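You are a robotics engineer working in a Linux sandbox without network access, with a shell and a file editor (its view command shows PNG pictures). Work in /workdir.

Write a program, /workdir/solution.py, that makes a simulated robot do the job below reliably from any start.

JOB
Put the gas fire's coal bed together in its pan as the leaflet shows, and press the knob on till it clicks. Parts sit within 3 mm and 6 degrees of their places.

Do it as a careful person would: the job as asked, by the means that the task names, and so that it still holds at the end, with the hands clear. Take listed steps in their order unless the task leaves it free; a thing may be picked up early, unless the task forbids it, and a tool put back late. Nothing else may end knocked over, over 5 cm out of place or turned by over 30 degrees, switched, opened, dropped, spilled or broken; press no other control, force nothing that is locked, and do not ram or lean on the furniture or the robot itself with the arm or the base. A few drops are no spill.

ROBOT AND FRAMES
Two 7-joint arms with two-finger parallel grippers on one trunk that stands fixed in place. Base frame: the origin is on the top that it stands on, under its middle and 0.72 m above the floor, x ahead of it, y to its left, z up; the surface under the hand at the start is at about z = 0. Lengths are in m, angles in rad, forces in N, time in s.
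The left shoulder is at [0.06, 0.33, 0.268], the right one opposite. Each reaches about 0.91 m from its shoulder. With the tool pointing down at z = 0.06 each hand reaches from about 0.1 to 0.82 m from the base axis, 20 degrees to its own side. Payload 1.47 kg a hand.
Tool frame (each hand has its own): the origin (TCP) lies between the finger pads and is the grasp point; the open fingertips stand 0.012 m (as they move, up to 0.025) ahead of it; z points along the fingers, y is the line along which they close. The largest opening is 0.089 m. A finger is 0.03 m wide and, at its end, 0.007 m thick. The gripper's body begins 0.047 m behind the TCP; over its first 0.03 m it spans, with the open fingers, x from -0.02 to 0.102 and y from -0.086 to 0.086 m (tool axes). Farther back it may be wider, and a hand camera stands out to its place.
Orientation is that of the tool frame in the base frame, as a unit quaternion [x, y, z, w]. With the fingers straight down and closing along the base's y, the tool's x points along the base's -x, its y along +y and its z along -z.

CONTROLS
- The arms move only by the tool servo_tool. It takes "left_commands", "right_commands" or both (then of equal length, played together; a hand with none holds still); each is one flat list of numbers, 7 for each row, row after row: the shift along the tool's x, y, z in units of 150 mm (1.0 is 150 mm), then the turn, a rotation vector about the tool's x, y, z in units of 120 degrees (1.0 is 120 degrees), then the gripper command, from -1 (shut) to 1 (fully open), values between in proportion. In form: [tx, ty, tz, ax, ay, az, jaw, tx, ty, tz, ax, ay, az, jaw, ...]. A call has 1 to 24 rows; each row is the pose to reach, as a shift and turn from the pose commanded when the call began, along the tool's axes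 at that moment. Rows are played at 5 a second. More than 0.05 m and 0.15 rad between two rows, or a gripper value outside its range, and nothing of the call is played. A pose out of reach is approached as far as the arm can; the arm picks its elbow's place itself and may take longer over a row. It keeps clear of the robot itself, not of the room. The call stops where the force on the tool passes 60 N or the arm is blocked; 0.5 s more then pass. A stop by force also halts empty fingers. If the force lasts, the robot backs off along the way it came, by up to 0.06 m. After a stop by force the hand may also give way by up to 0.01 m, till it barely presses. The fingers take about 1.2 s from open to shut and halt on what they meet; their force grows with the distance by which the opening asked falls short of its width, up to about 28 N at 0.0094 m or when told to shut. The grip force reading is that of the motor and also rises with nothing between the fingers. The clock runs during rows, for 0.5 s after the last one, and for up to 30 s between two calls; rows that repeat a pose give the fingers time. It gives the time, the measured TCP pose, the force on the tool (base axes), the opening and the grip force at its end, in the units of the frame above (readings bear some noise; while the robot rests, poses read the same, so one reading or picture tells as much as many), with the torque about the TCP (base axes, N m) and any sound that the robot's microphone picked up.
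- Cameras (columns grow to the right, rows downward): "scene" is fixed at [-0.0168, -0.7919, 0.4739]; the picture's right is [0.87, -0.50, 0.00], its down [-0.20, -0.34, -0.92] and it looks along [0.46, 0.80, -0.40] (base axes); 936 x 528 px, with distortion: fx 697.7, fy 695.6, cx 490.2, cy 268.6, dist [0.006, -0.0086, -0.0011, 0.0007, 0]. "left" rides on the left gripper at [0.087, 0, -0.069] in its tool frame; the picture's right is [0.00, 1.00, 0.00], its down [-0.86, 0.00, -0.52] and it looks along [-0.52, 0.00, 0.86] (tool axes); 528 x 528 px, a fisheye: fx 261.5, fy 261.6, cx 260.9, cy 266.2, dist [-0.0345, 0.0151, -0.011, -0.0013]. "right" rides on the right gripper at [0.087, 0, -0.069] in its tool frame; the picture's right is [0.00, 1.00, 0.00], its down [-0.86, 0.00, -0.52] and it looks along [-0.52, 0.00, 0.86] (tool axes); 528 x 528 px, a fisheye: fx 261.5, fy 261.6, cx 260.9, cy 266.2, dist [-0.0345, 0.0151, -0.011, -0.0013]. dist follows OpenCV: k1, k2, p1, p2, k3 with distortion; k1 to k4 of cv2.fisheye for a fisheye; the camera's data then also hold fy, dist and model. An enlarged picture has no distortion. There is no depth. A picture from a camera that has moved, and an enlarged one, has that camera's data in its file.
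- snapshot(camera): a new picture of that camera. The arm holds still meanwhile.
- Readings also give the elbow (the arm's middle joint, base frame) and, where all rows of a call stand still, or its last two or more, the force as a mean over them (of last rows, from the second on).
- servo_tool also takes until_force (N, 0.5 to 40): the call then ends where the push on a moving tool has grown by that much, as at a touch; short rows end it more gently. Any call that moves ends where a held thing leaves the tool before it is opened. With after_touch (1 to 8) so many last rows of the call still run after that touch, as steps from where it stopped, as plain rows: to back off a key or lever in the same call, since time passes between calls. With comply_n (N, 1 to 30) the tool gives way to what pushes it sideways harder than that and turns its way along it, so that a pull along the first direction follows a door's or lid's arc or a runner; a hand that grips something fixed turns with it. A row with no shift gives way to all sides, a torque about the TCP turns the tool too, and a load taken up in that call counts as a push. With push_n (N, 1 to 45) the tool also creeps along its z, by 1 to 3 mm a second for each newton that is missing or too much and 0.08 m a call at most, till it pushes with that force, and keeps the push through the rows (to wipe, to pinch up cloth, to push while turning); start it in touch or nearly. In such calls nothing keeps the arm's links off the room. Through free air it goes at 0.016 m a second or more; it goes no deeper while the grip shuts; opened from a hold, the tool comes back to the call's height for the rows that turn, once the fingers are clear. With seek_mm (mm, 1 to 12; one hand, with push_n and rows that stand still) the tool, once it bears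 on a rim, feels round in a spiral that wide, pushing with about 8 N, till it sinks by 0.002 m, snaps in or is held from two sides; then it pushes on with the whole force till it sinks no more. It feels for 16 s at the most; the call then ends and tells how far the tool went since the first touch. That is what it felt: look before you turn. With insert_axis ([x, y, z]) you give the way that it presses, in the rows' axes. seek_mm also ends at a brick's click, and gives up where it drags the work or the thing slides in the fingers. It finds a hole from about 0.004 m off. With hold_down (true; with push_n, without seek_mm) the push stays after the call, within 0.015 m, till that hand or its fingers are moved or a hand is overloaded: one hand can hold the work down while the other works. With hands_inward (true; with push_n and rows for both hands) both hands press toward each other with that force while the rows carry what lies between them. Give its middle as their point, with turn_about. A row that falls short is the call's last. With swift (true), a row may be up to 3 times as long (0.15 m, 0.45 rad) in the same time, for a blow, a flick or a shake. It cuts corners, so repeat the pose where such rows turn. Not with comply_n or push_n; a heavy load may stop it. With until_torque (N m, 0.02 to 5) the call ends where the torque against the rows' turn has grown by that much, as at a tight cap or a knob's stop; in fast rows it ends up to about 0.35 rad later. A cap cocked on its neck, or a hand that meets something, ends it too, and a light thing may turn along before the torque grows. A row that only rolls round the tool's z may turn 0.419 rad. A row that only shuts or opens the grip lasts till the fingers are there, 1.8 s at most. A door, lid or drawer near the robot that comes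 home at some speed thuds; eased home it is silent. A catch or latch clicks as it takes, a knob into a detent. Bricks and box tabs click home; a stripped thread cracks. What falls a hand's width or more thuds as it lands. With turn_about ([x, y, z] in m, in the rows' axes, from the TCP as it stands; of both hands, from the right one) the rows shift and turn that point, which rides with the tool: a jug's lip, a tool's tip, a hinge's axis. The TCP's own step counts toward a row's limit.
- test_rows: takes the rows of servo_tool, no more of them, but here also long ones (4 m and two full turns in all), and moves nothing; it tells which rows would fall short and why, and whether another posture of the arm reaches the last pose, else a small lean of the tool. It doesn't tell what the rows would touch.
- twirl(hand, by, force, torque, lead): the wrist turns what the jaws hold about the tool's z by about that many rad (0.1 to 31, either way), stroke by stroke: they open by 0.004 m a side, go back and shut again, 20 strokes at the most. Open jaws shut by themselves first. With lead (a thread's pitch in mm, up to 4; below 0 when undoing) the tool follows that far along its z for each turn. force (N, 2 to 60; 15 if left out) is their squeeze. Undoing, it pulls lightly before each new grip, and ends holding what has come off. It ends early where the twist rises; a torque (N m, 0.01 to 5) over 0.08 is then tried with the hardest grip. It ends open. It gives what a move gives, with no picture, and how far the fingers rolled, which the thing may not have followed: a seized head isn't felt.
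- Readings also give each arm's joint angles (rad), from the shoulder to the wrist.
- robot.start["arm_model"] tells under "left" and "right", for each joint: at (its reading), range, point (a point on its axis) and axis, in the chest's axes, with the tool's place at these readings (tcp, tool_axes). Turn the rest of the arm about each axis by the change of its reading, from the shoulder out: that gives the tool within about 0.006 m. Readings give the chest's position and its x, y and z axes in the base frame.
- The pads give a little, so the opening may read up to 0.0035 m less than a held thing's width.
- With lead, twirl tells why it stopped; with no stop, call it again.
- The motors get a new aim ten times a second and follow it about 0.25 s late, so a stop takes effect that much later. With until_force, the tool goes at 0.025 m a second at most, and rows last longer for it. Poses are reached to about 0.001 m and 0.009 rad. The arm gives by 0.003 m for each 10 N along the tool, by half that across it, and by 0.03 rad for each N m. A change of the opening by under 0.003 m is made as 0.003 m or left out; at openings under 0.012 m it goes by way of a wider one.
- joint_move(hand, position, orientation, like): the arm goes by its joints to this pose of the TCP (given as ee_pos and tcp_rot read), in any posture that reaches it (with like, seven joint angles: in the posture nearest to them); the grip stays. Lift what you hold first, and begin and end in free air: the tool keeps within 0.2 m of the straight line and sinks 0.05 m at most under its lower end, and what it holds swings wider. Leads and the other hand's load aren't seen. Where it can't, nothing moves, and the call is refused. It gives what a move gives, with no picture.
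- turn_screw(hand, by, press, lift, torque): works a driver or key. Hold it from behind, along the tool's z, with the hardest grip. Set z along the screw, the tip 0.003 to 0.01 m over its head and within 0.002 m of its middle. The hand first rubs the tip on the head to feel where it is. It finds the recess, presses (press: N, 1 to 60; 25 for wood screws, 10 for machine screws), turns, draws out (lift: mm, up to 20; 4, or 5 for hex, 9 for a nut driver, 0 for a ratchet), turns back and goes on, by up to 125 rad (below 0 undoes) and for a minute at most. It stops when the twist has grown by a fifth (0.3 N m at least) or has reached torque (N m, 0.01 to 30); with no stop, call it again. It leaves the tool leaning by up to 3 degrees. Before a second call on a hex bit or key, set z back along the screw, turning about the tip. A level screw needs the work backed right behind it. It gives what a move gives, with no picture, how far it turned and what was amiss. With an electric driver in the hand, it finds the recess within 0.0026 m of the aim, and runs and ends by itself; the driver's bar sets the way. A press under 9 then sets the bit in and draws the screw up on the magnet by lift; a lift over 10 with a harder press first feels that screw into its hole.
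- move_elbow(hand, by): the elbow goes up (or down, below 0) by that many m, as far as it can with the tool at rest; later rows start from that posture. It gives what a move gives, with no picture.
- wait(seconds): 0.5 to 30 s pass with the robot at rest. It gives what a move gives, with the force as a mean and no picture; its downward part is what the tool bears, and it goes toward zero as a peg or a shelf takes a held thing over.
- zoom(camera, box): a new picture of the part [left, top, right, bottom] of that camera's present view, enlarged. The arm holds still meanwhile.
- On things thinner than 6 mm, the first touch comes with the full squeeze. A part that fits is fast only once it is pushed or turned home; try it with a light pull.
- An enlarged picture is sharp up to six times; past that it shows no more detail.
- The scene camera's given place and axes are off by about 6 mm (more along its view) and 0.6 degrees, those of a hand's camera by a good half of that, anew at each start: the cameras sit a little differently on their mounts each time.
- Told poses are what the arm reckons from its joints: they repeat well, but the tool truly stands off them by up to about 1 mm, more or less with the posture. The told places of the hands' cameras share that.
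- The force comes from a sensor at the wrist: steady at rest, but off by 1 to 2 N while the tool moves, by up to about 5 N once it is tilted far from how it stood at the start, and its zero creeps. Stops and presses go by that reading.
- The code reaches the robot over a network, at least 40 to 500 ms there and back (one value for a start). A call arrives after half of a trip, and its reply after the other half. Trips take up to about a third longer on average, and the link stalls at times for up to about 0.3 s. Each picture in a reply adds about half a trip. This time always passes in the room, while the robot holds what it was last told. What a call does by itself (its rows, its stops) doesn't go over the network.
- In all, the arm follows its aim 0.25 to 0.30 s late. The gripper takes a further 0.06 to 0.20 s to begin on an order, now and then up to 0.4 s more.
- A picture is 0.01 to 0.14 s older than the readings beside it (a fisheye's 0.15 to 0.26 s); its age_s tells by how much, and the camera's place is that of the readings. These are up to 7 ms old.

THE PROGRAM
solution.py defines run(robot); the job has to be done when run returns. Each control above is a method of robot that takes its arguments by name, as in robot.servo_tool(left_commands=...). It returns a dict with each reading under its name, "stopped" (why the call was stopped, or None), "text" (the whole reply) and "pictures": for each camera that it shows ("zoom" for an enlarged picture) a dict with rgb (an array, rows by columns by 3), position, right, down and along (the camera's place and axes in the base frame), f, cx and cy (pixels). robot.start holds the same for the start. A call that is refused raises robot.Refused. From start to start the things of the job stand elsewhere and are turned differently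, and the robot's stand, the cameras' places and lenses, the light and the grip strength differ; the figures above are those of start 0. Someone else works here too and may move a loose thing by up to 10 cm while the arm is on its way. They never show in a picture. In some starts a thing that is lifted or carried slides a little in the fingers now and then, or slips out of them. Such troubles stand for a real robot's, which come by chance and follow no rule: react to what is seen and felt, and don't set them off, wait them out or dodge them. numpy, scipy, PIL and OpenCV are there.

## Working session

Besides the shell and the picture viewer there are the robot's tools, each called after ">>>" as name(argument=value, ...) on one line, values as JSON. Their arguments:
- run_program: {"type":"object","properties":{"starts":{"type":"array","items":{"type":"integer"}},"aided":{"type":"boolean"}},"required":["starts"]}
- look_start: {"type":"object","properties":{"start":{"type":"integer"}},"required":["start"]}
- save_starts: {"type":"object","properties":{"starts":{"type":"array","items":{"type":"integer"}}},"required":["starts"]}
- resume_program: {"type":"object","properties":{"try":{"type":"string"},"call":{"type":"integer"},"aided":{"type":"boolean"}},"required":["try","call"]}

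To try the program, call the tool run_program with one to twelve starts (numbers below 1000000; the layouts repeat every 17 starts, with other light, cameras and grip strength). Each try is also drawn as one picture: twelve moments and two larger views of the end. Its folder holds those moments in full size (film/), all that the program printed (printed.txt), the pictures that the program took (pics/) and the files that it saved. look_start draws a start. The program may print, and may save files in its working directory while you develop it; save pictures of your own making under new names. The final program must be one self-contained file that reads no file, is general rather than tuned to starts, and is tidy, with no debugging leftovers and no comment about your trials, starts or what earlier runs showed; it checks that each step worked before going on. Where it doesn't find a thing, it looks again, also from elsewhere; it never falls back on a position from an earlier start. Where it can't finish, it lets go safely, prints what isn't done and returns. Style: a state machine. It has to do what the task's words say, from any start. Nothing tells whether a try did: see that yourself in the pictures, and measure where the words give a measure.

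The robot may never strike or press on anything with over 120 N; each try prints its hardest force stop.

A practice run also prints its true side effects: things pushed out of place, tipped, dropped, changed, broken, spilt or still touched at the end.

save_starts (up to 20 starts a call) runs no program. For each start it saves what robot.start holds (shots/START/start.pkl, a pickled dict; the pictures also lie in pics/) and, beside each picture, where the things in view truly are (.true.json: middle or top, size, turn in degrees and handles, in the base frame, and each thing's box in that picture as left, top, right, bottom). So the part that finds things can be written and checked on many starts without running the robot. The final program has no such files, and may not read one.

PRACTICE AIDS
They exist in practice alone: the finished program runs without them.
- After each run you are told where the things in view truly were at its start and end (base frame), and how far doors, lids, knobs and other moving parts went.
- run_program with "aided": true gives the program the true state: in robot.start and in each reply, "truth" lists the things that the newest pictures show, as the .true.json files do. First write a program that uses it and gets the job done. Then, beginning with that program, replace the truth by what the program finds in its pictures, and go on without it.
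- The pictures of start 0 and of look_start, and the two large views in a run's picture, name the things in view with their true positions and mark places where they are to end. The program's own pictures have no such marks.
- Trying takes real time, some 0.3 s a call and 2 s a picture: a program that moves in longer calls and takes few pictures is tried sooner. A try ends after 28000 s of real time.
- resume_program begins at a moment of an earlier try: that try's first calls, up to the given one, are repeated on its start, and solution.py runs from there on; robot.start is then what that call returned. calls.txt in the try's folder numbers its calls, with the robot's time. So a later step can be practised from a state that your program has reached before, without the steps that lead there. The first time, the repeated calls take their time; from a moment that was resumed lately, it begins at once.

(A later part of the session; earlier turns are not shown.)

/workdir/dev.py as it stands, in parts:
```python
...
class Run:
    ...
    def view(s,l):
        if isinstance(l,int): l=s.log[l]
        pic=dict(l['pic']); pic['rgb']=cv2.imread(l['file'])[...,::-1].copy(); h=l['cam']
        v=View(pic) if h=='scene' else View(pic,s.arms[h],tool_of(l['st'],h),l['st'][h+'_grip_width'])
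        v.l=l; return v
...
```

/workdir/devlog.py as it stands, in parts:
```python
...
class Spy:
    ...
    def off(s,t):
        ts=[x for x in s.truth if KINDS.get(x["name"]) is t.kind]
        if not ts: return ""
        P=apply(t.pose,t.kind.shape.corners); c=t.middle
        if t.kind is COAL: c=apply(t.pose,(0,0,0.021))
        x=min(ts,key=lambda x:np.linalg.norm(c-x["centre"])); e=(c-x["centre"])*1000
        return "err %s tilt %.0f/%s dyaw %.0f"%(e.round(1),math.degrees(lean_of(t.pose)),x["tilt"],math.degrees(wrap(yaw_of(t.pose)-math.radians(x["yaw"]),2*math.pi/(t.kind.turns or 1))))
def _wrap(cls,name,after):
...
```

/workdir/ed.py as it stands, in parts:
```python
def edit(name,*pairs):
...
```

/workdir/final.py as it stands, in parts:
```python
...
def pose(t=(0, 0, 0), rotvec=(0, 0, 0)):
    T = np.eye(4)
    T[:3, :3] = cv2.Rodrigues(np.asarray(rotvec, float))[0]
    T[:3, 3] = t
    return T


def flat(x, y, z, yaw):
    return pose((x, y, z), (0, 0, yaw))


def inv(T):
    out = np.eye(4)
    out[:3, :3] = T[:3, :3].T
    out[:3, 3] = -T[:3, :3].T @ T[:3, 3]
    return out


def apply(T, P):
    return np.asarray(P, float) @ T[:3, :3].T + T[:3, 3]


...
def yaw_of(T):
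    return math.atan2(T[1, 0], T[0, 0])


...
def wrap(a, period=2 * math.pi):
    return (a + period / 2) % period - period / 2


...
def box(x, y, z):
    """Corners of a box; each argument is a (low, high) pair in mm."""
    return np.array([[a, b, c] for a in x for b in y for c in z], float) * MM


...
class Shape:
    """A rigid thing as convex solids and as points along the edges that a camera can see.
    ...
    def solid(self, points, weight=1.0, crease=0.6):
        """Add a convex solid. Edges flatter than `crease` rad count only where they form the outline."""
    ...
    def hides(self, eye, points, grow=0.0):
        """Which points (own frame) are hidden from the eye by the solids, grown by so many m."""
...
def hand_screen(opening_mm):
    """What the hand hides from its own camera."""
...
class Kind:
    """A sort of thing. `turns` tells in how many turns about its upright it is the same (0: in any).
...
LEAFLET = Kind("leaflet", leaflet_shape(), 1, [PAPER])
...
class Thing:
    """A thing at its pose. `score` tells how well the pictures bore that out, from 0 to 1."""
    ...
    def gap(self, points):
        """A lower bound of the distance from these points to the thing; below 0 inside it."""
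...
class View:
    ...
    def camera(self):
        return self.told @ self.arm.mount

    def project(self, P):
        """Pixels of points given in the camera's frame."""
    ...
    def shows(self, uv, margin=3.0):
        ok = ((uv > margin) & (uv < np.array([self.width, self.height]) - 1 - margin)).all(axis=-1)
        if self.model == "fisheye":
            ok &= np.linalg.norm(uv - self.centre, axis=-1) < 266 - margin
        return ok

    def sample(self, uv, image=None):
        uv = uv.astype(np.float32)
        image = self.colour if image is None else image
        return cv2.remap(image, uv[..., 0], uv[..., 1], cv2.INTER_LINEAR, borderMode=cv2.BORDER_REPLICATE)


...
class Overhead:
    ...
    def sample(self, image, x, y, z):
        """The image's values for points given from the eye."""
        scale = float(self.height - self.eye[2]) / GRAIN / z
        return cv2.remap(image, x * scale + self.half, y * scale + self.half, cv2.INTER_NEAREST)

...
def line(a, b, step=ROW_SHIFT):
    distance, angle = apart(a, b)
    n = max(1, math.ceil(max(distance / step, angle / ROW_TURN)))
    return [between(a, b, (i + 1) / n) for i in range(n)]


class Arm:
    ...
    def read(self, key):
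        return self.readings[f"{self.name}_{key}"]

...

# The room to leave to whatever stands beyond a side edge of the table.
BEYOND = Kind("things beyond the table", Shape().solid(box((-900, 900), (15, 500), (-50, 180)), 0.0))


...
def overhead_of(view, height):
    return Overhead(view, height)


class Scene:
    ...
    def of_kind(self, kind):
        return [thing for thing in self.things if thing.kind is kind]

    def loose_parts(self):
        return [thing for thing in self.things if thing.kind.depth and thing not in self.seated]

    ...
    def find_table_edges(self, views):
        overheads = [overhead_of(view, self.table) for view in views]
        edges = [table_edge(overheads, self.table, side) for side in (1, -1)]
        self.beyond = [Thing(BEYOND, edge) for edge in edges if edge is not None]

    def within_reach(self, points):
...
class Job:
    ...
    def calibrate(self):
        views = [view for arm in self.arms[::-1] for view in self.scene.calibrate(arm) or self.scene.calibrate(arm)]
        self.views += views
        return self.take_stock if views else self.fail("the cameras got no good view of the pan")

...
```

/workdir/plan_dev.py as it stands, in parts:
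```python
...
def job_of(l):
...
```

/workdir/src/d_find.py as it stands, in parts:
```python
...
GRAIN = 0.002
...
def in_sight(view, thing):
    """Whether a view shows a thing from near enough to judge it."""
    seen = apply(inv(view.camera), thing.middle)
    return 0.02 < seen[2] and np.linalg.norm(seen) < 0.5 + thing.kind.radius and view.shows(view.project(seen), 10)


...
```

View /workdir/runs/038_start178/film.png

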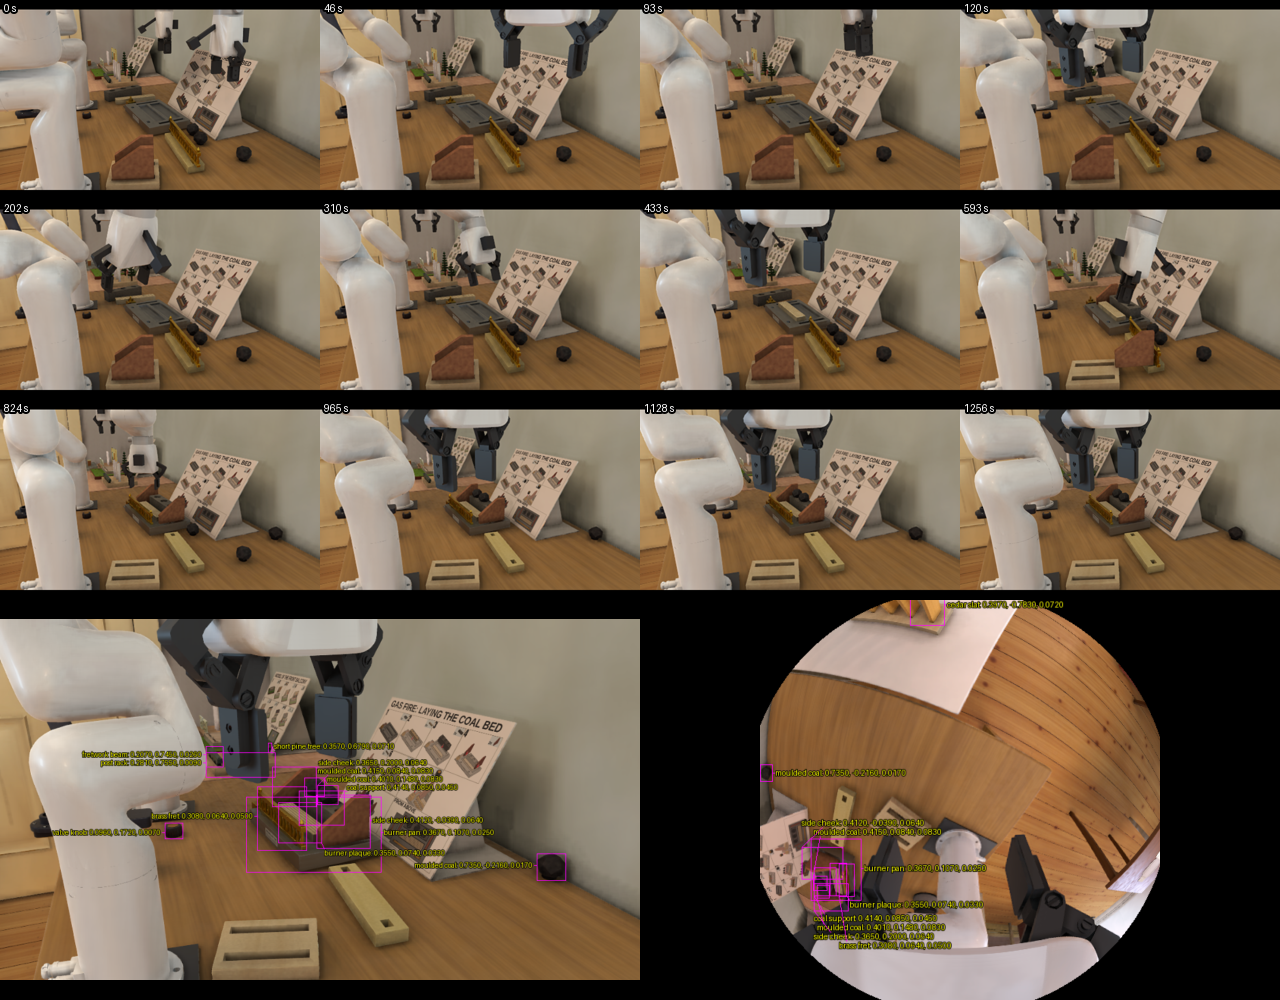

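```bash
cd /workdir && cat src/d_find.py
```

```text
# ---------------------------------------------------------------- finding things

GRAIN = 0.002
EDGE_SAMPLES = 110
BLANK = 0.3
PLAIN, SURE, GOOD, FAIR, FAINT = 0.8, 0.68, 0.52, 0.42, 0.25

# How far a thing may be from where it is thought to be: shifts and turns along and about x, y and z.
RESTING = np.array([8, 8, 1.5, 0.1, 0.1, 150]) * MM
LOOSE = np.array([8, 8, 8, 120, 120, 150]) * MM
IN_HAND = np.array([3, 1, 9, 15, 110, 15]) * MM
IN_SEAT = np.array([1.5, 1.5, 1.0, 4, 4, 20]) * MM
PAN_DRIFT = np.array([2, 2, 1.5, 2, 2, 8]) * MM


def likeness(colours, paints):
    """How well colours match one of these paints, from 0 to 1."""
    off = np.min([(((colours - mean) / spread) ** 2).sum(axis=-1) for mean, spread in paints], axis=0)
    return 1 / (1 + (off / 6) ** 2)


def screens_for(view, thing, others):
    """What may hide parts of a thing in a view: the hand, and other things near the line of sight."""
    eye, back = view.camera[:3, 3], inv(view.camera)
    screens = [(hand_screen(mm(view.opening)), back @ view.tool)]
    sight = unit(thing.middle - eye)
    for other in others:
        if np.linalg.norm(np.cross(other.middle - eye, sight)) < other.kind.radius + thing.kind.radius:
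            screens.append((other.kind.shape, back @ other.pose))
    return screens


def paint_match(view, thing, screens):
    """How well the picture has the thing's colour where it should be, and the share of it that is in view."""
    points = apply(inv(view.camera) @ thing.pose, thing.kind.inner)
    uv = view.project(points)
    seen = view.shows(uv) & (points[:, 2] > 0.01)
    for shape, relative in screens:
        seen &= ~shape.hides(inv(relative)[:3, 3], apply(inv(relative), points))
    if not seen.any():
        return 0.0, 0.0
    return float(likeness(view.sample(uv[None, seen])[0], thing.kind.paints).mean()), float(seen.mean())


def refine(views, thing, others, spread=RESTING, reaches=(8, 4, 2, 1.5), by_paint=1.0):
    """The thing moved to where its edges match the views best. Its colour counts `by_paint` in its score."""
    def moved(x):
        return nudged(thing.pose, x, thing.middle)

    if not views:
        return Thing(thing.kind, thing.pose)
    sightings = [Sighting(view, thing.kind.shape, lambda x, back=inv(view.camera): back @ moved(x),
                          screens_for(view, thing, others)) for view in views]
    fit = Fit(sightings, spread, reaches)
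    found = Thing(thing.kind, moved(fit.x))
    paint, share = np.array([paint_match(s.view, found, s.screens) for s in sightings]).T
    painted = min(1.0, 1.4 * (paint @ share) / (share.sum() + 1e-9)) * min(1.0, 3 * share.sum())
    found.score = fit.score * (1 - by_paint * (1 - painted))
    return found


def best_of(views, guesses, others, spread=RESTING, reaches=(5, 3, 1.5), by_paint=0.6):
    fits = (refine(views, guess, others, spread, reaches, by_paint) for guess in guesses)
    return max(fits, key=lambda thing: thing.score)


def borne_out(views, thing, others, weigh):
    """How much more of some of a thing's edges the views bear out than they would on a blank face."""
    total = 0.0
    for view in views:
        sighting = Sighting(view, thing.kind.shape, lambda x, v=view: inv(v.camera) @ thing.pose,
                            screens_for(view, thing, others))
        sighting.measure(None, 2 * MM)
        if len(sighting.edges):
            total += (sighting.match(None, 1.2 * MM)[1] - BLANK) @ weigh(sighting.edges)
    return total


def holes_seen(views, support, others):
    return borne_out(views, support, others, lambda edges: edges[:, 12])


def lengthwise(views, thing, others, spread):
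    """A part's long edges match just as well where it is not. Gives it at the place along them that matches best."""
    def ends_seen(part):
        return borne_out(views, part, others, lambda edges: edges[:, 13] * (np.abs(edges[:, 3:6] @ along) < 0.9))

    if not thing.kind.turns:
        return thing
    along = np.eye(3)[thing.kind.half_size.argmax()]
    rivals = [refine(views, Thing(thing.kind, thing.pose @ pose(step * along)), others, spread, (7, 3, 1.5), 0.6)
              for step in np.arange(-0.1, 0.105, 0.01)]
    better = [rival for rival in rivals if rival.score > 1.1 * thing.score and ends_seen(rival) > ends_seen(thing)]
    return max(better, key=lambda rival: rival.score, default=thing)


def rolled_right(views, thing, others):
    """The support is square across, so only its holes tell which of its faces is which."""
    if thing.kind is not SUPPORT:
        return thing
    rolls = [Thing(SUPPORT, thing.pose @ nudged(pose(), np.r_[0, 0, 0, turn, 0, 0], SUPPORT.middle), thing.score)
             for turn in np.radians(range(0, 360, 90))]
    return max(rolls, key=lambda roll: holes_seen(views, roll, others) + roll.pose[2, 2])


def spun(thing, count=18):
    """A thing in several turns about the upright through its middle."""
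    turns = np.outer(np.arange(count) * 2 * math.pi / count, (0, 0, 0, 0, 0, 1))
    return [Thing(thing.kind, nudged(thing.pose, turn, thing.middle)) for turn in turns]


def tumbled(views, thing, others):
    """The likeliest of all the ways in which a round part may have rolled over."""
    for turns in Rotation.random(2000, np.random.default_rng(0)).as_rotvec().reshape(5, -1, 3):
        starts = [Thing(thing.kind, nudged(thing.pose, np.r_[0, 0, 0, turn], thing.middle)) for turn in turns]
        rough = [refine(views, start, others, LOOSE * (1, 1, 1, 2, 2, 2), (3,)) for start in starts]
        rough.sort(key=lambda found: -found.score)
        thing = best_of(views, [thing] + rough[:24], others, LOOSE, (4, 3, 3, 2, 1.5))
        if thing.score > SURE:
            break
    return thing


def settled(thing, table):
    """The thing put level into its holder or onto the table, or just onto the table, where it nearly lies so."""
    kind, axes = thing.kind, np.vstack([thing.pose[:3, :3].T, -thing.pose[:3, :3].T])
    upward, choices = axes[axes[:, 2].argmax()], [(thing.pose, table)]
    if upward[2] > math.cos(0.075):
        level = nudged(thing.pose, np.r_[0, 0, 0, np.cross(upward, UP)], thing.middle)
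        floors = (HOLDER_FLOOR, 0.0) if kind in HOLDERS and lean_of(level) < 0.01 else (0.0,)
        choices = [(level, table + floor) for floor in floors] + choices
    for where, floor in choices:
        if abs(kind.lowest(where) - floor) < 0.005:
            return Thing(kind, kind.resting(where, floor), thing.score)
    return thing


def sighted_in_hand(view, kind, gripped, slide):
    """How far a held part has slid and tipped between the pads since it was gripped, and the score for that."""
    back = inv(view.camera) @ view.tool
    screens = [(hand_screen(mm(view.opening)), back)]
    by_wedge = kind is CHEEK and view.opening > 0.03
    spread = IN_HAND * ((3, 5, 1, 15, 1, 15) if by_wedge else 1 if kind.turns else (0.7, 1, 1, 3, 1, 8))
    sighting = Sighting(view, kind.shape, lambda x: back @ nudged(gripped, x, np.zeros(3)), screens)
    down = unit(-view.tool[2, :3] * (1, 0, 1))
    fits = [Fit([sighting], spread, (5, 3, 1.5, 1.5), slide)]
    if by_wedge:
        fits += [Fit([sighting], spread, (8, 5, 3, 1.5), (0, 0.018 * roll, 0, roll, 0, twist))
                 for roll, twist in itertools.product(np.linspace(-0.3, 0.3, 5), repeat=2)]
    for pitches in ((0.0, -0.06, 0.06), np.arange(-0.6, 0.61, 0.08)):
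        fits += [Fit([sighting], spread, (5, 3, 1.5, 1.5), np.r_[fall * down + pitch * pivot * UP, 0, pitch, 0])
                 for fall in (0, 0.005, 0.01, 0.016, 0.024) for pitch in pitches
                 for pivot in ((0.0, 0.06) if 0 < abs(pitch) < 0.1 and kind.radius > 0.1 else (0.0,))]
        fit = max(fits, key=lambda f: f.score - 0.02 * np.linalg.norm(f.x / spread) + 15 * min(0.0, f.x[:3] @ down))
        if fit.score > 0.72:
            break
    part = Thing(kind, view.tool @ nudged(gripped, fit.x, np.zeros(3)))
    return fit.x, fit.score * min(1.0, 0.4 + 1.6 * paint_match(view, part, screens)[0])


def mount_by_fingers(views):
    """Where a camera sits on its hand, from the open fingers in its views."""
    sightings = [Sighting(view, open_fingers(), lambda x, v=view: inv(v.told @ pose(x)) @ v.tool) for view in views]
    fits = [Fit(sightings, (0.003, 0.003, 0.007), (5, 3, 1.5, 1), (0, 0, d * MM)) for d in (-14, -7, 0, 7, 14)]
    return pose(max(fits, key=lambda fit: fit.score).x)


def calibrate(views, pan, others):
    """How a camera is turned on its hand and where the pan is, from views of the pan and of the open fingers."""
    def back(x, view):
        return inv(view.camera @ pose(x[6:9], x[9:12]))

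    sightings = []
    for view in views:
        sightings += [Sighting(view, PAN.shape, lambda x, v=view: back(x, v) @ nudged(pan.pose, x, pan.middle),
                               screens_for(view, pan, others)),
                      Sighting(view, open_fingers(), lambda x, v=view: back(x, v) @ v.tool)]
    spread = np.array([5, 5, 5, 0.3, 0.3, 20, 1, 1, 1, 5, 5, 5]) * MM
    fit = max((Fit(sightings, spread, (first, 4, 3, 2, 1.5, 1.5)) for first in (12, 6)), key=lambda fit: fit.score)
    return pose(fit.x[6:9], fit.x[9:12]), Thing(PAN, nudged(pan.pose, fit.x, pan.middle), fit.score)


class Overhead:
    """A view redrawn on a level plane, with the direction of the edge at each place."""

    def __init__(self, view, height):
        self.view, self.eye = view, view.camera[:3, 3]
        self.height = min(height, self.eye[2] - 0.1)
        self.half = int(min(2.8 * (self.eye[2] - self.height), 0.56) / GRAIN)
        steps = np.arange(-self.half, self.half + 1) * GRAIN
        x, y = np.meshgrid(self.eye[0] + steps, self.eye[1] + steps)
        ground = np.stack([x, y, np.full_like(x, self.height)], axis=-1)
        uv = view.project(apply(inv(view.camera), ground))
        self.colour = view.sample(uv)
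        coarse = apply(inv(view.tool), ground[::3, ::3])
        hidden = hand_screen(mm(view.opening)).hides(apply(inv(view.tool), self.eye), coarse.reshape(-1, 3), 2 * MM)
        hidden = cv2.resize(hidden.reshape(coarse.shape[:2]).astype(np.uint8), x.shape) > 0
        self.seen = (view.shows(uv, 6) & ~hidden).astype(np.float32)
        gx, gy = (cv2.Sobel(self.colour, cv2.CV_32F, *d, scale=1 / 8) for d in ((1, 0), (0, 1)))
        xx, yy, xy = (gx * gx).sum(2), (gy * gy).sum(2), (gx * gy).sum(2)
        double_angle = cv2.merge([xx - yy, 2 * xy]) * (self.seen / (xx + yy + 0.035 ** 2))[..., None]
        double_angle = 1.6 * cv2.GaussianBlur(double_angle, (0, 0), 1.6)
        double_angle /= np.maximum(np.linalg.norm(double_angle, axis=2, keepdims=True), 1.0)
        self.edges = np.dstack([double_angle, self.seen])

    def sample(self, image, x, y, z):
        """The image's values for points given from the eye."""
        scale = float(self.height - self.eye[2]) / GRAIN / z
        return cv2.remap(image, x * scale + self.half, y * scale + self.half, cv2.INTER_NEAREST)

    def match(self, kind, paint, places, T):
        """How well a thing at pose T, shifted to each of the places, matches the edges and its colour."""
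        e = kind.shape.edges
        pick = np.searchsorted(np.cumsum(e[:, 13]), (np.arange(EDGE_SAMPLES) + 0.5) / EDGE_SAMPLES * e[:, 13].sum())
        point, along, face_a, face_b = (e[pick, i:i + 3] @ T[:3, :3].T for i in (0, 3, 6, 9))
        point, outline_only = point + T[:3, 3] - self.eye, e[pick, 12] > 0
        point, along, face_a, face_b, places = (a.astype(np.float32) for a in (point, along, face_a, face_b, places))
        a, b = (places @ face[:, :2].T + (point * face).sum(1) < 0 for face in (face_a, face_b))
        visible = (a != b) | (a & b & ~outline_only)
        x, y, z = places[:, :1] + point[:, 0], places[:, 1:] + point[:, 1], point[:, 2]
        u, v = along[:, 0] * z - x * along[:, 2], along[:, 1] * z - y * along[:, 2]
        found = self.sample(self.edges, x, y, z)
        agree = (found[..., 0] * (v * v - u * u) - 2 * found[..., 1] * u * v) / (u * u + v * v + 1e-9)
        weight = visible * np.where(a != b, np.float32(1.0), np.float32(0.5))
        edges = (agree * weight).sum(1) / np.maximum((found[..., 2] * weight).sum(1), 0.7 * weight.sum(1) + 1e-6)
        inner = (apply(T, kind.inner) - self.eye).astype(np.float32)
        colour = self.sample(paint, places[:, :1] + inner[:, 0], places[:, 1:] + inner[:, 1], inner[:, 2])
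        return edges * np.minimum(1.0, 0.25 + colour.mean(axis=1))

    def candidates(self, kind, rest, allowed, count):
        """The likeliest poses of a thing that lies like `rest`, at places for which `allowed` holds."""
        paint = (likeness(self.colour, kind.paints) * self.seen).astype(np.float32)
        rest = shifted(rest, -apply(rest, kind.middle) * (1, 1, 0))
        middle = apply(rest, kind.middle)
        pitch = 0.004 + 0.02 * kind.radius
        steps = np.arange(-self.half * GRAIN, self.half * GRAIN, pitch)
        x, y = np.meshgrid(self.eye[0] + steps, self.eye[1] + steps)
        near = cv2.GaussianBlur(paint, (0, 0), 0.15 * kind.radius / GRAIN)
        near = self.sample(near, *(np.float32(a) for a in (x - self.eye[0], y - self.eye[1], middle[2] - self.eye[2])))
        likely = (near > 0.2) & (np.hypot(x - self.eye[0], y - self.eye[1]) < 0.3 + 0.5 * kind.radius)
        places = np.c_[x[likely], y[likely]]
        places = places[allowed(np.c_[places, np.full(len(places), middle[2])])]
        if not len(places):
            return []
        span = math.pi if kind.turns == 2 and abs(rest[2, 0]) < 0.1 and lean_of(rest) < 0.1 else 2 * math.pi
        turns = math.ceil(span * kind.radius / pitch / 1.5)
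        poses = [flat(0, 0, 0, span * i / turns) @ rest for i in range(turns)]
        scores = np.array([self.match(kind, paint, places, T) for T in poses])
        found = []
        while len(found) < count and scores.max() > 0.2:
            turn, place = np.unravel_index(scores.argmax(), scores.shape)
            found.append(Thing(kind, shifted(poses[turn], (*places[place], 0)), float(scores.max())))
            similar = np.abs(wrap((np.arange(turns) - turn) * span / turns, span)) < (0.5 if kind.turns else 4)
            scores[np.ix_(similar, np.linalg.norm(places - places[place], axis=1) < 0.025)] = 0
        return found


def table_edge(overheads, height, side):
    """The nearest long straight edge of the table to one side, as a frame whose y points off the table; or None."""
    asides, yaws, ahead = np.arange(0.34, 1.0, GRAIN), np.radians(np.arange(-25, 25, 0.4)), np.linspace(0.1, 0.7, 50)
    x = np.broadcast_to(ahead, (len(asides), len(ahead)))
    scores = []
    for yaw in yaws:
        y = side * asides[:, None] + x * math.tan(yaw)
        found = sum(each.sample(each.edges, *map(np.float32, (x - each.eye[0], y - each.eye[1], height - each.eye[2])))
                    for each in overheads).sum(axis=1)
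        scores.append(-found[:, :2] @ (math.cos(2 * yaw), math.sin(2 * yaw)) / np.maximum(found[:, 2], len(ahead)))
    best, turn = np.max(scores, axis=0), np.argmax(scores, axis=0)
    nearest = np.argmax(best > max(0.62, 0.8 * best.max()))
    nearest += best[nearest:nearest + 14].argmax()
    if best[nearest] > 0.62:
        return flat(0, side * asides[nearest], height, yaws[turn[nearest]] + (side < 0) * math.pi)
    return None


def in_sight(view, thing):
    """Whether a view shows a thing from near enough to judge it."""
    seen = apply(inv(view.camera), thing.middle)
    return 0.02 < seen[2] and np.linalg.norm(seen) < 0.5 + thing.kind.radius and view.shows(view.project(seen), 10)


def collide(a, b):
    """Whether two things cannot both be where they are said to be."""
    if {a.kind, b.kind} in SOCKETS:
        return False
    return min(a.gap(apply(b.pose, b.kind.inner)), b.gap(apply(a.pose, a.kind.inner))) < -0.003


def turned_from(thing, where):
    """The angle by which a thing is turned from a pose, leaving out turns that make no difference."""
    step = inv(where) @ thing.pose
    if not thing.kind.turns:
        return lean_of(step)
    return math.hypot(lean_of(step), wrap(yaw_of(step), 2 * math.pi / thing.kind.turns))


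def alike(a, b, distance=0.008, angle=0.15):
    return np.linalg.norm(a.middle - b.middle) < distance and turned_from(a, b.pose) < angle


def in_place(thing, seat):
    """Whether a part is down in its seat, and within the job's 3 mm and 6 degrees with a little to spare."""
    step = thing.middle - apply(seat, thing.kind.middle)
    turned_little = turned_from(thing, seat) < math.radians(4 if thing.kind.turns else 5.5)
    return np.linalg.norm(step[:2]) < 2.8 * MM and abs(step[2]) < 0.45 * thing.kind.depth and turned_little


def colours_around(views, thing, table):
    """The colours that the views show on the table round a thing."""
    points = ring(mm(thing.kind.radius) + 25, 0, n=36) + (*thing.middle[:2], table)
    colours = []
    for view in views:
        uv = view.project(apply(inv(view.camera), points))
        back = inv(view.tool)
        seen = view.shows(uv) & ~hand_screen(mm(view.opening)).hides(apply(back, view.camera[:3, 3]), apply(back, points))
        colours.append(view.sample(uv[None])[0][seen])
    return np.vstack(colours)
```

```bash
cd /workdir && cat plan_dev.py; cat mkresume.py; cat body2.py; ls t4*.py -t | head -3; cat $(ls t4*.py -t | head -1)
```

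```text
from dev import *
for f in sorted(glob.glob('/workdir/src/[e-h]_*.py')): exec(compile(open(f).read(),f,'exec'))
START=pickle.load(open(sorted(glob.glob('shots/*/start.pkl'))[0],'rb'))
NAMES={k.name:k for k in (PAN,RACK,STAND,PLAQUE,SUPPORT,CHEEK,FRET,COAL,KNOB,LEAFLET)}
class FakeRobot:
    Refused=ValueError
    def __init__(s,st={}): s.start=dict(START); s.start.update(st)
    def test_rows(s,**k): return {"text":"ok"}
def job_of(l):
    job=Job(FakeRobot(l['st'])); sc=job.scene; cur=None
    for name,T,seated,moving in l['things']:
        t=Thing(NAMES[name],T); sc.things.append(t)
        if seated: sc.seated.append(t)
        if moving: cur=t
        if name=='burner pan': sc.pan=t
    sc.table=l['table']; sc.ground=l['ground']; sc.on_table=l.get('on_table') or sc.on_table+[t.middle[:2] for t in sc.things]
    for a in job.arms:
        a.mount=l['mounts'][a.name]
        if 'gripped' in l: a.gripped,a.slide=l['gripped'][a.name]
    return job,sc,cur
def layout(i):
    job=Job(FakeRobot()); sc=job.scene
    for t in pickle.load(open('layouts.pkl','rb'))[i]:
        if t['name'] in KINDS: sc.things.append(Thing(KINDS[t['name']],from_truth(t)))
    sc.pan=sc.of_kind(PAN)[0]; sc.table=sc.pan.pose[2,3]; sc.on_table+=[t.middle[:2] for t in sc.things]
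    for a in job.arms: a.aim=a.parked
    return job,sc
def lean_deg(T): return round(math.degrees(lean_of(T@TOOL_DOWN)))
# usage: mkresume.py RUN CALL body.py  -> solution.py that restores the logged scene, then runs body's go(job)
import pickle,glob,sys,numpy as np
d,n,body=sys.argv[1],int(sys.argv[2]),sys.argv[3]
s=pickle.load(open(sorted(glob.glob('/workdir/shots/*/start.pkl'))[0],'rb'))
log=pickle.load(open('runs/%s/log.pkl'%d,'rb')); l=[l for l in log if l['n']<=n][-1]
data=dict(start={k:s[k] for k in('arm_model','chest position','chest axes')},l={k:l[k] for k in('st','things','mounts','table','ground','on_table','tag')})
src=''.join(open(f).read() for f in sorted(glob.glob('src/[a-h]_*.py')))+open('devlog.py').read()
src+='''
_DATA=_pickle.loads(bytes.fromhex("%s")); _run=run
def _restore(job):
    l=_DATA["l"]; sc=job.scene; names={k.name:k for k in KINDS.values()}
    for name,T,seated,moving in l["things"]:
        t=Thing(names[name],T); sc.things.append(t)
        if t.kind is PAN: sc.pan=t
        if seated or (moving and l["tag"].startswith("check")): sc.seated.append(t)
        if moving: job.pick=Pick(0,t,job.arms[0],None,0)
    for t in sc.seated: job.placed[min((i for i in range(9) if STEPS[i][0] is t.kind),key=lambda i:apart(sc.pan.pose@STEPS[i][1],t.pose)[0])]=t
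    sc.table,sc.ground,sc.on_table=l["table"],l["ground"],l["on_table"]
    for a in job.arms: a.mount=l["mounts"][a.name]
    return go(job)
def run(robot):
    for k,v in {**_DATA["l"]["st"],**_DATA["start"]}.items(): robot.start.setdefault(k,v)
    Job.start=_restore; _run(robot)
'''%pickle.dumps(data).hex()+open(body).read()
open('solution.py','w').write(src)
def go(job):
    return job.choose
t45.py
t43.py
t44.py
from plan_dev import *
ds=sorted(glob.glob('runs/037*')+glob.glob('runs/030*'))[int(sys.argv[1])::2]
for d in ds:
    R=Run(d); ls=[l for l in R.log if l['tag'] in('find_pan','calibrate')]; l=[l for l in R.log if l['tag'] not in('find_pan','calibrate')][0]
    job,sc,_=job_of(l); sc.things=[t for t in sc.things if t.kind in(PAN,LEAFLET)]
    for h in R.arms: R.arms[h].mount=l['mounts'][h]
    vs=[R.view(x) for x in ls]; sc.find_table_edges(vs); tr=[t for x in ls for t in x['truth']]; out=[]
    for k in (PLAQUE,RACK,STAND):
        g=sc.guesses(vs,k); ok=lambda t:any(KINDS.get(x['name']) is k and np.linalg.norm(t.middle-x['centre'])<0.05 for x in tr)
        out.append('%s %s true %.2f false %.2f'%(k.name,ok(g[0]),max([t.score for t in g if ok(t)]+[0]),max([t.score for t in g if not ok(t)]+[0])))
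    print(d[5:],' | '.join(out),flush=True)
```

```bash
cd /workdir && cat > t46.py <<'EOF'
from plan_dev import *
seen={}
for d in sorted(glob.glob('runs/037*')+glob.glob('runs/038*')):
    seen.setdefault(int(d.split('start')[1])%17,d)
ims=[]; out={}
for lay,d in sorted(seen.items()):
    R=Run(d); ls=[l for l in R.log if l['tag'] in('find_pan','calibrate')]; l=[l for l in R.log if l['tag'] not in('find_pan','calibrate','take_stock')][0]
    job,sc,_=job_of(l)
    for h in R.arms: R.arms[h].mount=l['mounts'][h]
    vs=[R.view(x) for x in ls]; sc.find_table_edges(vs)
    lf=sc.of_kind(LEAFLET)[0]; P=apply(lf.pose,LEAFLET.shape.corners)
    yaws=[math.degrees(wrap(yaw_of(b.pose),math.pi)) for b in sc.beyond]
    far=max(apply(t.pose,t.kind.shape.corners)[:,0].max() for t in sc.things if t is not lf)
    print(lay,d[5:],'leaflet',(lf.pose[:2,3]*1000).round(),'yaw %.0f'%math.degrees(yaw_of(lf.pose)),'max x %.3f'%P[:,0].max(),'others max x %.3f'%far,'edge yaws',np.round(yaws,1),[round(b.pose[1,3],3) for b in sc.beyond],flush=True)
    G=0.004; xs=np.arange(1.1,-0.1,-G); ys=np.arange(0.9,-0.9,-G); X,Y=np.meshgrid(xs,ys,indexing='ij'); g=np.stack([X,Y,np.full_like(X,sc.table)],-1)
    acc=[]
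    for v,x in zip(vs,ls):
        uv=v.project(apply(inv(v.camera),g)); ok=v.shows(uv,6)&~hand_screen(89).hides(apply(inv(v.tool),v.camera[:3,3]),apply(inv(v.tool),g).reshape(-1,3)).reshape(X.shape)
        c=v.sample(uv).astype(np.float32); c[~ok]=np.nan; acc.append(c)
    import warnings; warnings.simplefilter('ignore')
    m=np.nan_to_num(np.nanmedian(acc,0)); L=np.exp(m[...,0]); im=np.clip(np.dstack([L*np.exp(-m[...,1]/2),L*np.exp(m[...,2]),L*np.exp(m[...,1]/2)])*170,0,255).astype(np.uint8).copy()
    for xx in (0.6,0.7,0.8,0.9): cv2.line(im,(0,int((1.1-xx)/G)),(20,int((1.1-xx)/G)),(0,0,255),1)
    cv2.putText(im,str(lay),(30,20),0,0.7,(0,255,255),2)
    ims.append(im)
while len(ims)%4: ims.append(np.zeros_like(ims[0]))
cv2.imwrite('v/a.png',np.vstack([np.hstack(ims[i:i+4]) for i in range(0,len(ims),4)]))
EOF
python t46.py
```

```text
0 038_start170 leaflet [574. 268.] yaw -80 max x 0.704 others max x 0.635 edge yaws [9.  7.4] [np.float64(0.634), np.float64(-0.57)]
1 037_start154 leaflet [659. 130.] yaw -100 max x 0.788 others max x 0.563 edge yaws [ -8.6 -10.2] [np.float64(0.818), np.float64(-0.384)]
2 037_start155 leaflet [588. 162.] yaw -89 max x 0.688 others max x 0.592 edge yaws [7.4 5.8] [np.float64(0.594), np.float64(-0.614)]
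3 037_start156 leaflet [596. 126.] yaw -89 max x 0.695 others max x 0.540 edge yaws [-5.  -5.8] [np.float64(0.66), np.float64(-0.554)]
4 037_start157 leaflet [645. 226.] yaw -99 max x 0.771 others max x 0.618 edge yaws [ -8.6 -10.2] [np.float64(0.796), np.float64(-0.41)]
5 037_start158 leaflet [ 646. -105.] yaw -94 max x 0.755 others max x 0.557 edge yaws [-3.4 -5. ] [np.float64(0.414), np.float64(-0.78)]
6 037_start159 leaflet [640.  79.] yaw -93 max x 0.745 others max x 0.557 edge yaws [-0.2 -3.8] [np.float64(0.586), np.float64(-0.598)]
7 037_start160 leaflet [604.  27.] yaw -89 max x 0.704 others max x 0.563 edge yaws [-7.4 -7. ] [np.float64(0.604), np.float64(-0.606)]
8 037_start161 leaflet [594.  45.] yaw -83 max x 0.716 others max x 0.576 edge yaws [7.4 5.8] [np.float64(0.576), np.float64(-0.636)]
9 038_start179 leaflet [529. 352.] yaw -79 max x 0.665 others max x 0.565 edge yaws [14.2 11.4] [np.float64(0.764), np.float64(-0.46)]
10 037_start163 leaflet [623. 292.] yaw -95 max x 0.737 others max x 0.613 edge yaws [-4.2 -5. ] [np.float64(0.814), np.float64(-0.39)]
11 037_start164 leaflet [618. 166.] yaw -95 max x 0.733 others max x 0.526 edge yaws [-6.2 -8.2] [np.float64(0.742), np.float64(-0.454)]
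14 037_start167 leaflet [645.  43.] yaw -94 max x 0.756 others max x 0.589 edge yaws [-3.  -5.4] [np.float64(0.606), np.float64(-0.588)]
15 037_start168 leaflet [607. 157.] yaw -94 max x 0.719 others max x 0.597 edge yaws [-1.8 -3.4] [np.float64(0.63), np.float64(-0.576)]
```

View /workdir/v/a.png

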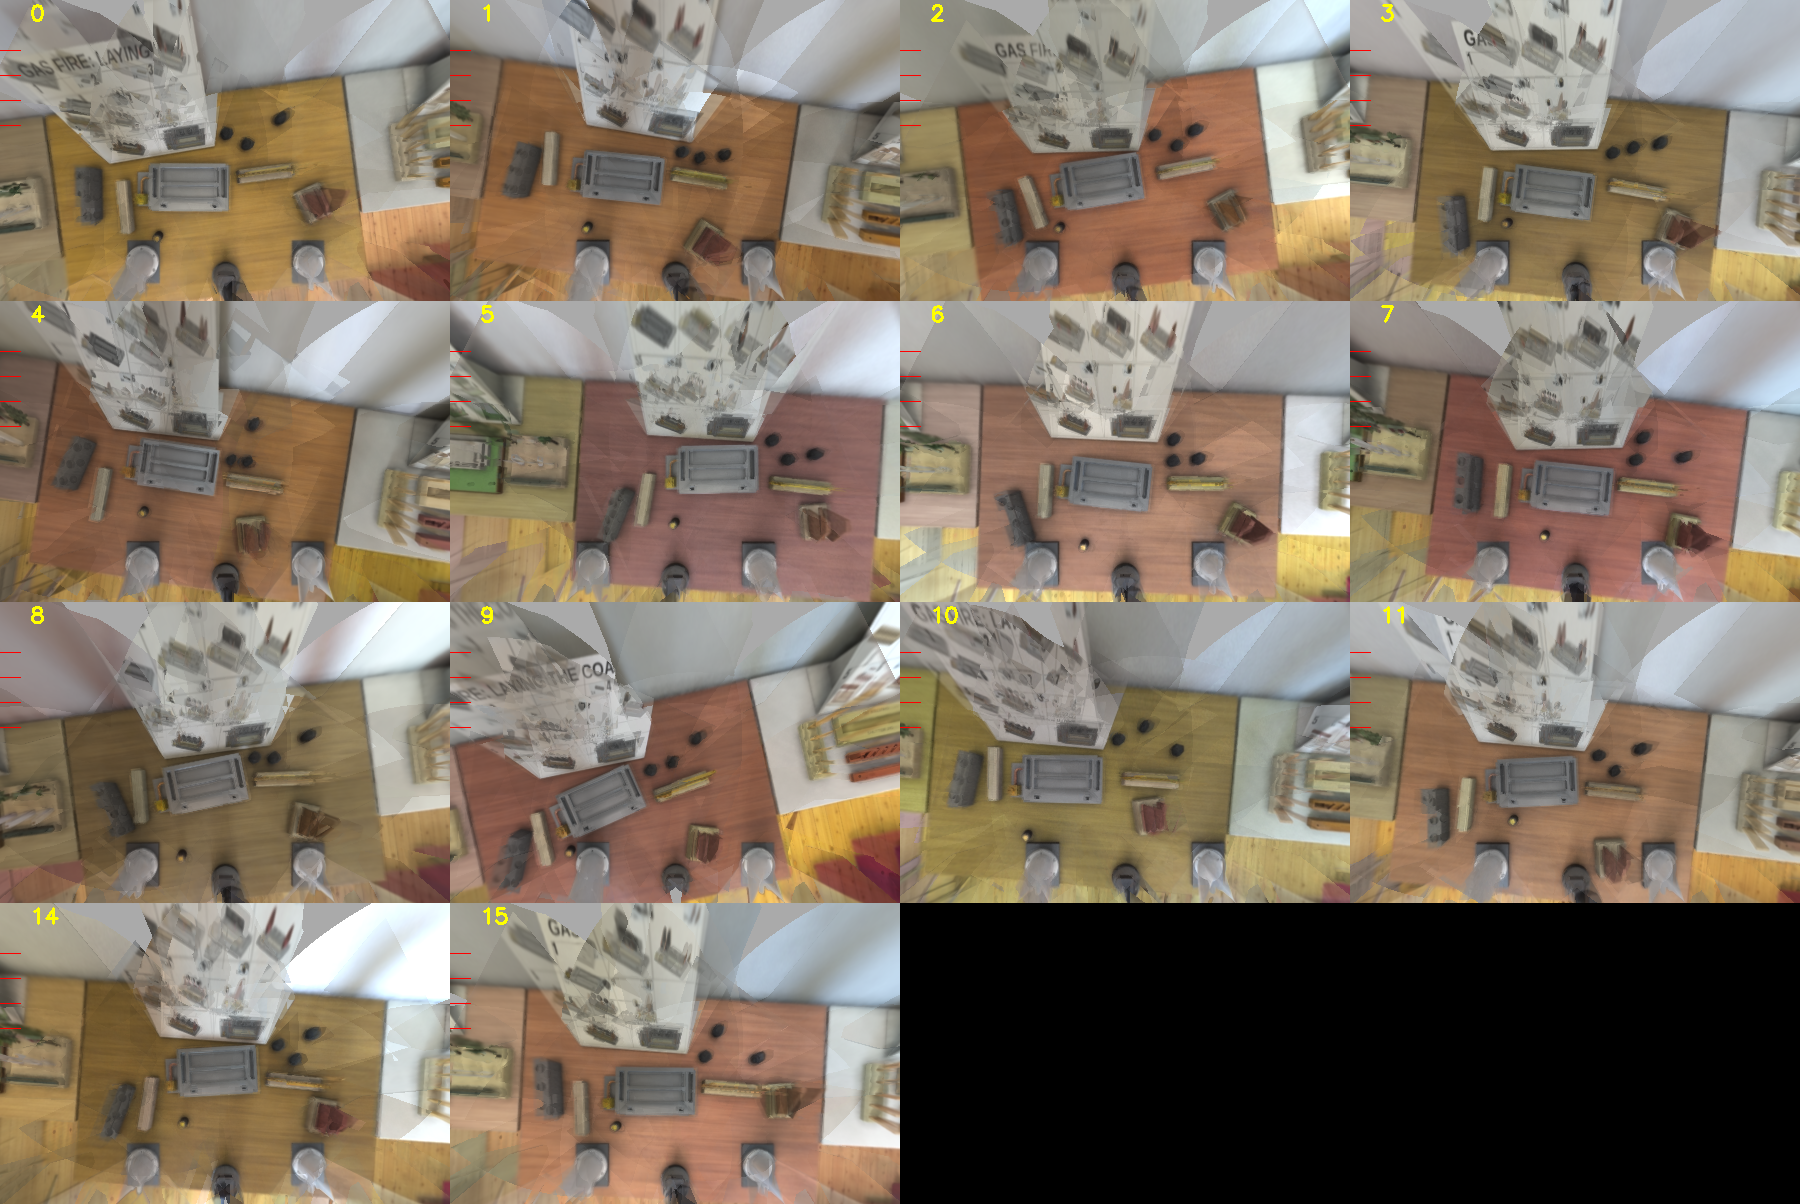

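```bash
cd /workdir && cp -r src src_v4 && cat ed.py && python - <<'EOF'
from ed import edit
s=open('src/d_find.py').read()
a=s.index('def table_edge('); b=s.index('def in_sight(')
new='''def edge_map(overheads, height, screens):
    """The edges that the views show on the table's plane where these things don't hide it, summed up."""
    steps = np.arange(-MAP_HALF, MAP_HALF, GRAIN, dtype=np.float32)
    x, y = np.meshgrid(steps, steps)
    coarse, total = np.dstack([x, y, np.full_like(x, height)])[::6, ::6], 0.0
    for each in overheads:
        seen = np.ones(coarse.shape[:2], np.float32)
        for thing in screens:
            eye, points = (apply(inv(thing.pose), p) for p in (each.eye, coarse.reshape(-1, 3)))
            seen[thing.kind.shape.hides(eye, points, 0.01).reshape(seen.shape)] = 0
        edges = each.sample(each.edges, *map(np.float32, (x - each.eye[0], y - each.eye[1], height - each.eye[2])))
        total += edges * cv2.resize(seen, x.shape)[..., None]
    return total


def table_edge(edges, height, heading, nearest, span):
    """The first long straight edge of the map toward a heading, as a frame whose x points off the table; or None.

    It is sought from the `nearest` distance on, and over a `span` from the right to the left of that heading."""
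    distances, turns = np.arange(nearest, 1.0, GRAIN), np.radians(np.arange(-25, 25, 0.4))
    aside, scores = np.linspace(*span, 80), []
    for turn in turns:
        points = (distances[:, None] + aside * (1j - math.tan(turn))) * np.exp(1j * heading)
        x, y = (np.float32((a + MAP_HALF) / GRAIN) for a in (points.real, points.imag))
        found, twice = cv2.remap(edges, x, y, cv2.INTER_LINEAR).sum(axis=1), 2 * (heading + turn)
        scores.append(found[:, :2] @ (math.cos(twice), math.sin(twice)) / np.maximum(found[:, 2], len(aside)))
    best, turn = np.max(scores, axis=0), np.argmax(scores, axis=0)
    first = np.argmax(best > max(CLEAR_EDGE, 0.8 * best.max()))
    first += best[first:first + 14].argmax()
    if best[first] > CLEAR_EDGE:
        return flat(0, 0, height, heading) @ flat(distances[first], 0, 0, turns[turn[first]])
    return None


'''
open('src/d_find.py','w').write(s[:a]+new+s[b:])
edit('d','GRAIN = 0.002\n','GRAIN, MAP_HALF = 0.002, 1.2\n','BLANK = 0.3\n','BLANK, CLEAR_EDGE = 0.3, 0.62\n')
edit('f','''# The room to leave to whatever stands beyond a side edge of the table.
BEYOND = Kind("things beyond the table", Shape().solid(box((-900, 900), (15, 500), (-50, 180)), 0.0))
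''','''# The room to leave beyond the table's edges; and for each edge its heading, its least distance and its span.
NEIGHBOUR = Kind("things beside the table", Shape().solid(box((15, 500), (-900, 900), (-50, 180)), 0.0))
WALL = Kind("wall", Shape().solid(box((0, 500), (-1500, 1500), (-50, 1500)), 0.0))
BOUNDS = ((NEIGHBOUR, math.pi / 2, 0.34, (-0.7, -0.1)), (NEIGHBOUR, -math.pi / 2, 0.34, (0.1, 0.7)),
          (WALL, 0.0, 0.6, (-0.7, 0.7)))
''')
edit('g','''        overheads = [overhead_of(view, self.table) for view in views]
        edges = [table_edge(overheads, self.table, side) for side in (1, -1)]
        self.beyond = [Thing(BEYOND, edge) for edge in edges if edge is not None]
''','''        edges = edge_map([overhead_of(view, self.table) for view in views], self.table, self.of_kind(LEAFLET))
        found = [(kind, table_edge(edges, self.table, *where)) for kind, *where in BOUNDS]
        self.beyond = [Thing(kind, edge) for kind, edge in found if edge is not None]
''')
EOF
cat > t47.py <<'EOF'
from plan_dev import *
import time
src=open('src/d_find.py').read(); a=src.index('def table_edge('); b=src.index('def in_sight(')
exec(src[a:b].replace("    if best[first] > CLEAR_EDGE:","    SC.append((best[first],best[:max(1,first-12)].max()))\n    if best[first] > CLEAR_EDGE:"))
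ds=sorted(glob.glob('runs/037*')+glob.glob('runs/038*')+glob.glob('runs/030*'))[int(sys.argv[1])::2]
res={}
for d in ds:
    R=Run(d); ls=[l for l in R.log if l['tag'] in('find_pan','calibrate')]; l=[l for l in R.log if l['tag'] not in('find_pan','calibrate','take_stock')][0]
    job,sc,_=job_of(l)
    for h in R.arms: R.arms[h].mount=l['mounts'][h]
    vs=[R.view(x) for x in ls]; SC=[]; t=time.time(); sc.find_table_edges(vs); t=time.time()-t
    lf=sc.of_kind(LEAFLET)[0]; P=apply(lf.pose,LEAFLET.shape.corners); w=[b for b in sc.beyond if b.kind is WALL]
    res[d[5:]]=[(b.kind.name,b.pose) for b in sc.beyond]
    print(int(d.split('start')[1])%17,d[5:],'%.1fs'%t,' '.join('%.3f/%.1f'%(np.linalg.norm(b.pose[:2,3]),math.degrees(wrap(yaw_of(b.pose),math.pi/2))) for b in sc.beyond),'scores',np.round(SC,2).tolist(),'leaflet gap %.3f parts %.3f'%(w[0].gap(P),min(w[0].gap(t.surface) for t in sc.loose_parts())) if w else 'NO WALL',flush=True)
pickle.dump(res,open('beyond%s.pkl'%sys.argv[1],'wb'))
EOF
(python t47.py 0 > b1.txt 2>&1 & python t47.py 1 > b2.txt 2>&1; wait); cat b1.txt b2.txt | sort -n
```

```text
def edit(name,*pairs):
    import glob
    p=glob.glob('/workdir/src/'+name+'_*.py')[0] if len(name)==1 else '/workdir/'+name
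    s=open(p).read()
    for a,b in zip(pairs[::2],pairs[1::2]):
        if s.count(a)!=1: print('!! count',s.count(a),'in',p,':',a[:70]); continue
        s=s.replace(a,b)
    open(p,'w').write(s)
0 030_start153 3.1s 0.646/7.8 0.568/7.4 0.738/7.8 scores [] leaflet gap 0.023 parts 0.131
0 038_start170 3.6s 0.640/7.4 0.570/7.4 0.738/7.4 scores [] leaflet gap 0.024 parts 0.129
1 037_start154 3.9s 0.816/-7.8 0.388/-9.8 0.766/-9.0 scores [] leaflet gap 0.028 parts 0.238
1 038_start171 3.9s 0.820/-7.4 0.390/-8.6 0.766/-9.0 scores [] leaflet gap 0.029 parts 0.239
2 037_start155 3.1s 0.594/7.4 0.616/6.2 0.766/7.4 scores [] leaflet gap 0.037 parts 0.205
2 038_start172 3.8s 0.586/8.6 0.610/5.4 0.768/7.4 scores [] leaflet gap 0.038 parts 0.206
3 037_start156 3.6s 0.658/-4.6 0.554/-5.8 0.728/-6.2 scores [] leaflet gap 0.024 parts 0.153
3 038_start173 3.7s 0.658/-4.2 0.542/-7.0 0.726/-6.2 scores [] leaflet gap 0.020 parts 0.152
4 037_start157 5.5s 0.796/-8.6 0.410/-10.2 0.758/-9.0 scores [] leaflet gap 0.050 parts 0.121
4 038_start174 8.0s 0.792/-7.4 0.410/-10.2 0.758/-9.0 scores [] leaflet gap 0.017 parts 0.121
5 037_start158 3.8s 0.412/-3.0 0.780/-5.0 0.764/-3.4 scores [] leaflet gap 0.015 parts 0.185
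5 038_start175 3.0s 0.418/-3.0 0.774/-5.4 0.768/-4.2 scores [] leaflet gap 0.015 parts 0.182
6 037_start159 3.5s 0.590/-0.6 0.602/-3.4 0.748/-2.2 scores [] leaflet gap 0.014 parts 0.184
6 038_start176 1.8s 0.586/-0.2 0.600/-3.4 0.748/-2.2 scores [] leaflet gap 0.014 parts 0.184
7 037_start160 4.2s 0.602/-7.4 0.604/-7.4 0.752/-7.0 scores [] leaflet gap 0.026 parts 0.155
7 038_start177 3.8s 0.600/-7.0 0.598/-8.6 0.752/-7.0 scores [] leaflet gap 0.026 parts 0.156
8 037_start161 3.9s 0.576/7.4 0.636/5.8 0.724/7.4 scores [] leaflet gap 0.027 parts 0.187
8 038_start178 1.7s 0.574/7.8 0.640/6.2 0.728/7.8 scores [] leaflet gap 0.029 parts 0.193
9 030_start162 4.4s 0.770/13.0 0.458/11.4 0.728/13.4 scores [] leaflet gap 0.011 parts 0.176
9 038_start179 2.2s 0.768/13.0 0.462/12.6 0.730/13.4 scores [] leaflet gap 0.011 parts 0.178
10 030_start163 3.3s 0.812/-3.8 0.390/-5.0 0.766/-5.4 scores [] leaflet gap 0.073 parts 0.146
10 037_start163 3.1s 0.820/-4.6 0.390/-5.0 0.768/-5.4 scores [] leaflet gap 0.075 parts 0.149
11 037_start164 4.0s 0.744/-5.4 0.456/-7.8 0.720/-6.6 scores [] leaflet gap 0.019 parts 0.164
12 030_start165 3.7s 0.752/5.4 0.444/3.8 0.708/4.2 scores [] leaflet gap 0.021 parts 0.210
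13 030_start149 4.9s 0.802/2.6 0.408/2.2 0.760/2.6 scores [] leaflet gap 0.066 parts 0.175
13 030_start166 2.9s 0.786/3.8 0.404/1.8 0.756/2.2 scores [] leaflet gap 0.067 parts 0.170
14 037_start167 3.8s 0.604/-2.6 0.590/-5.0 0.758/-3.8 scores [] leaflet gap 0.019 parts 0.147
15 037_start168 3.4s 0.630/-1.8 0.576/-3.4 0.726/-3.4 scores [] leaflet gap 0.028 parts 0.119
```

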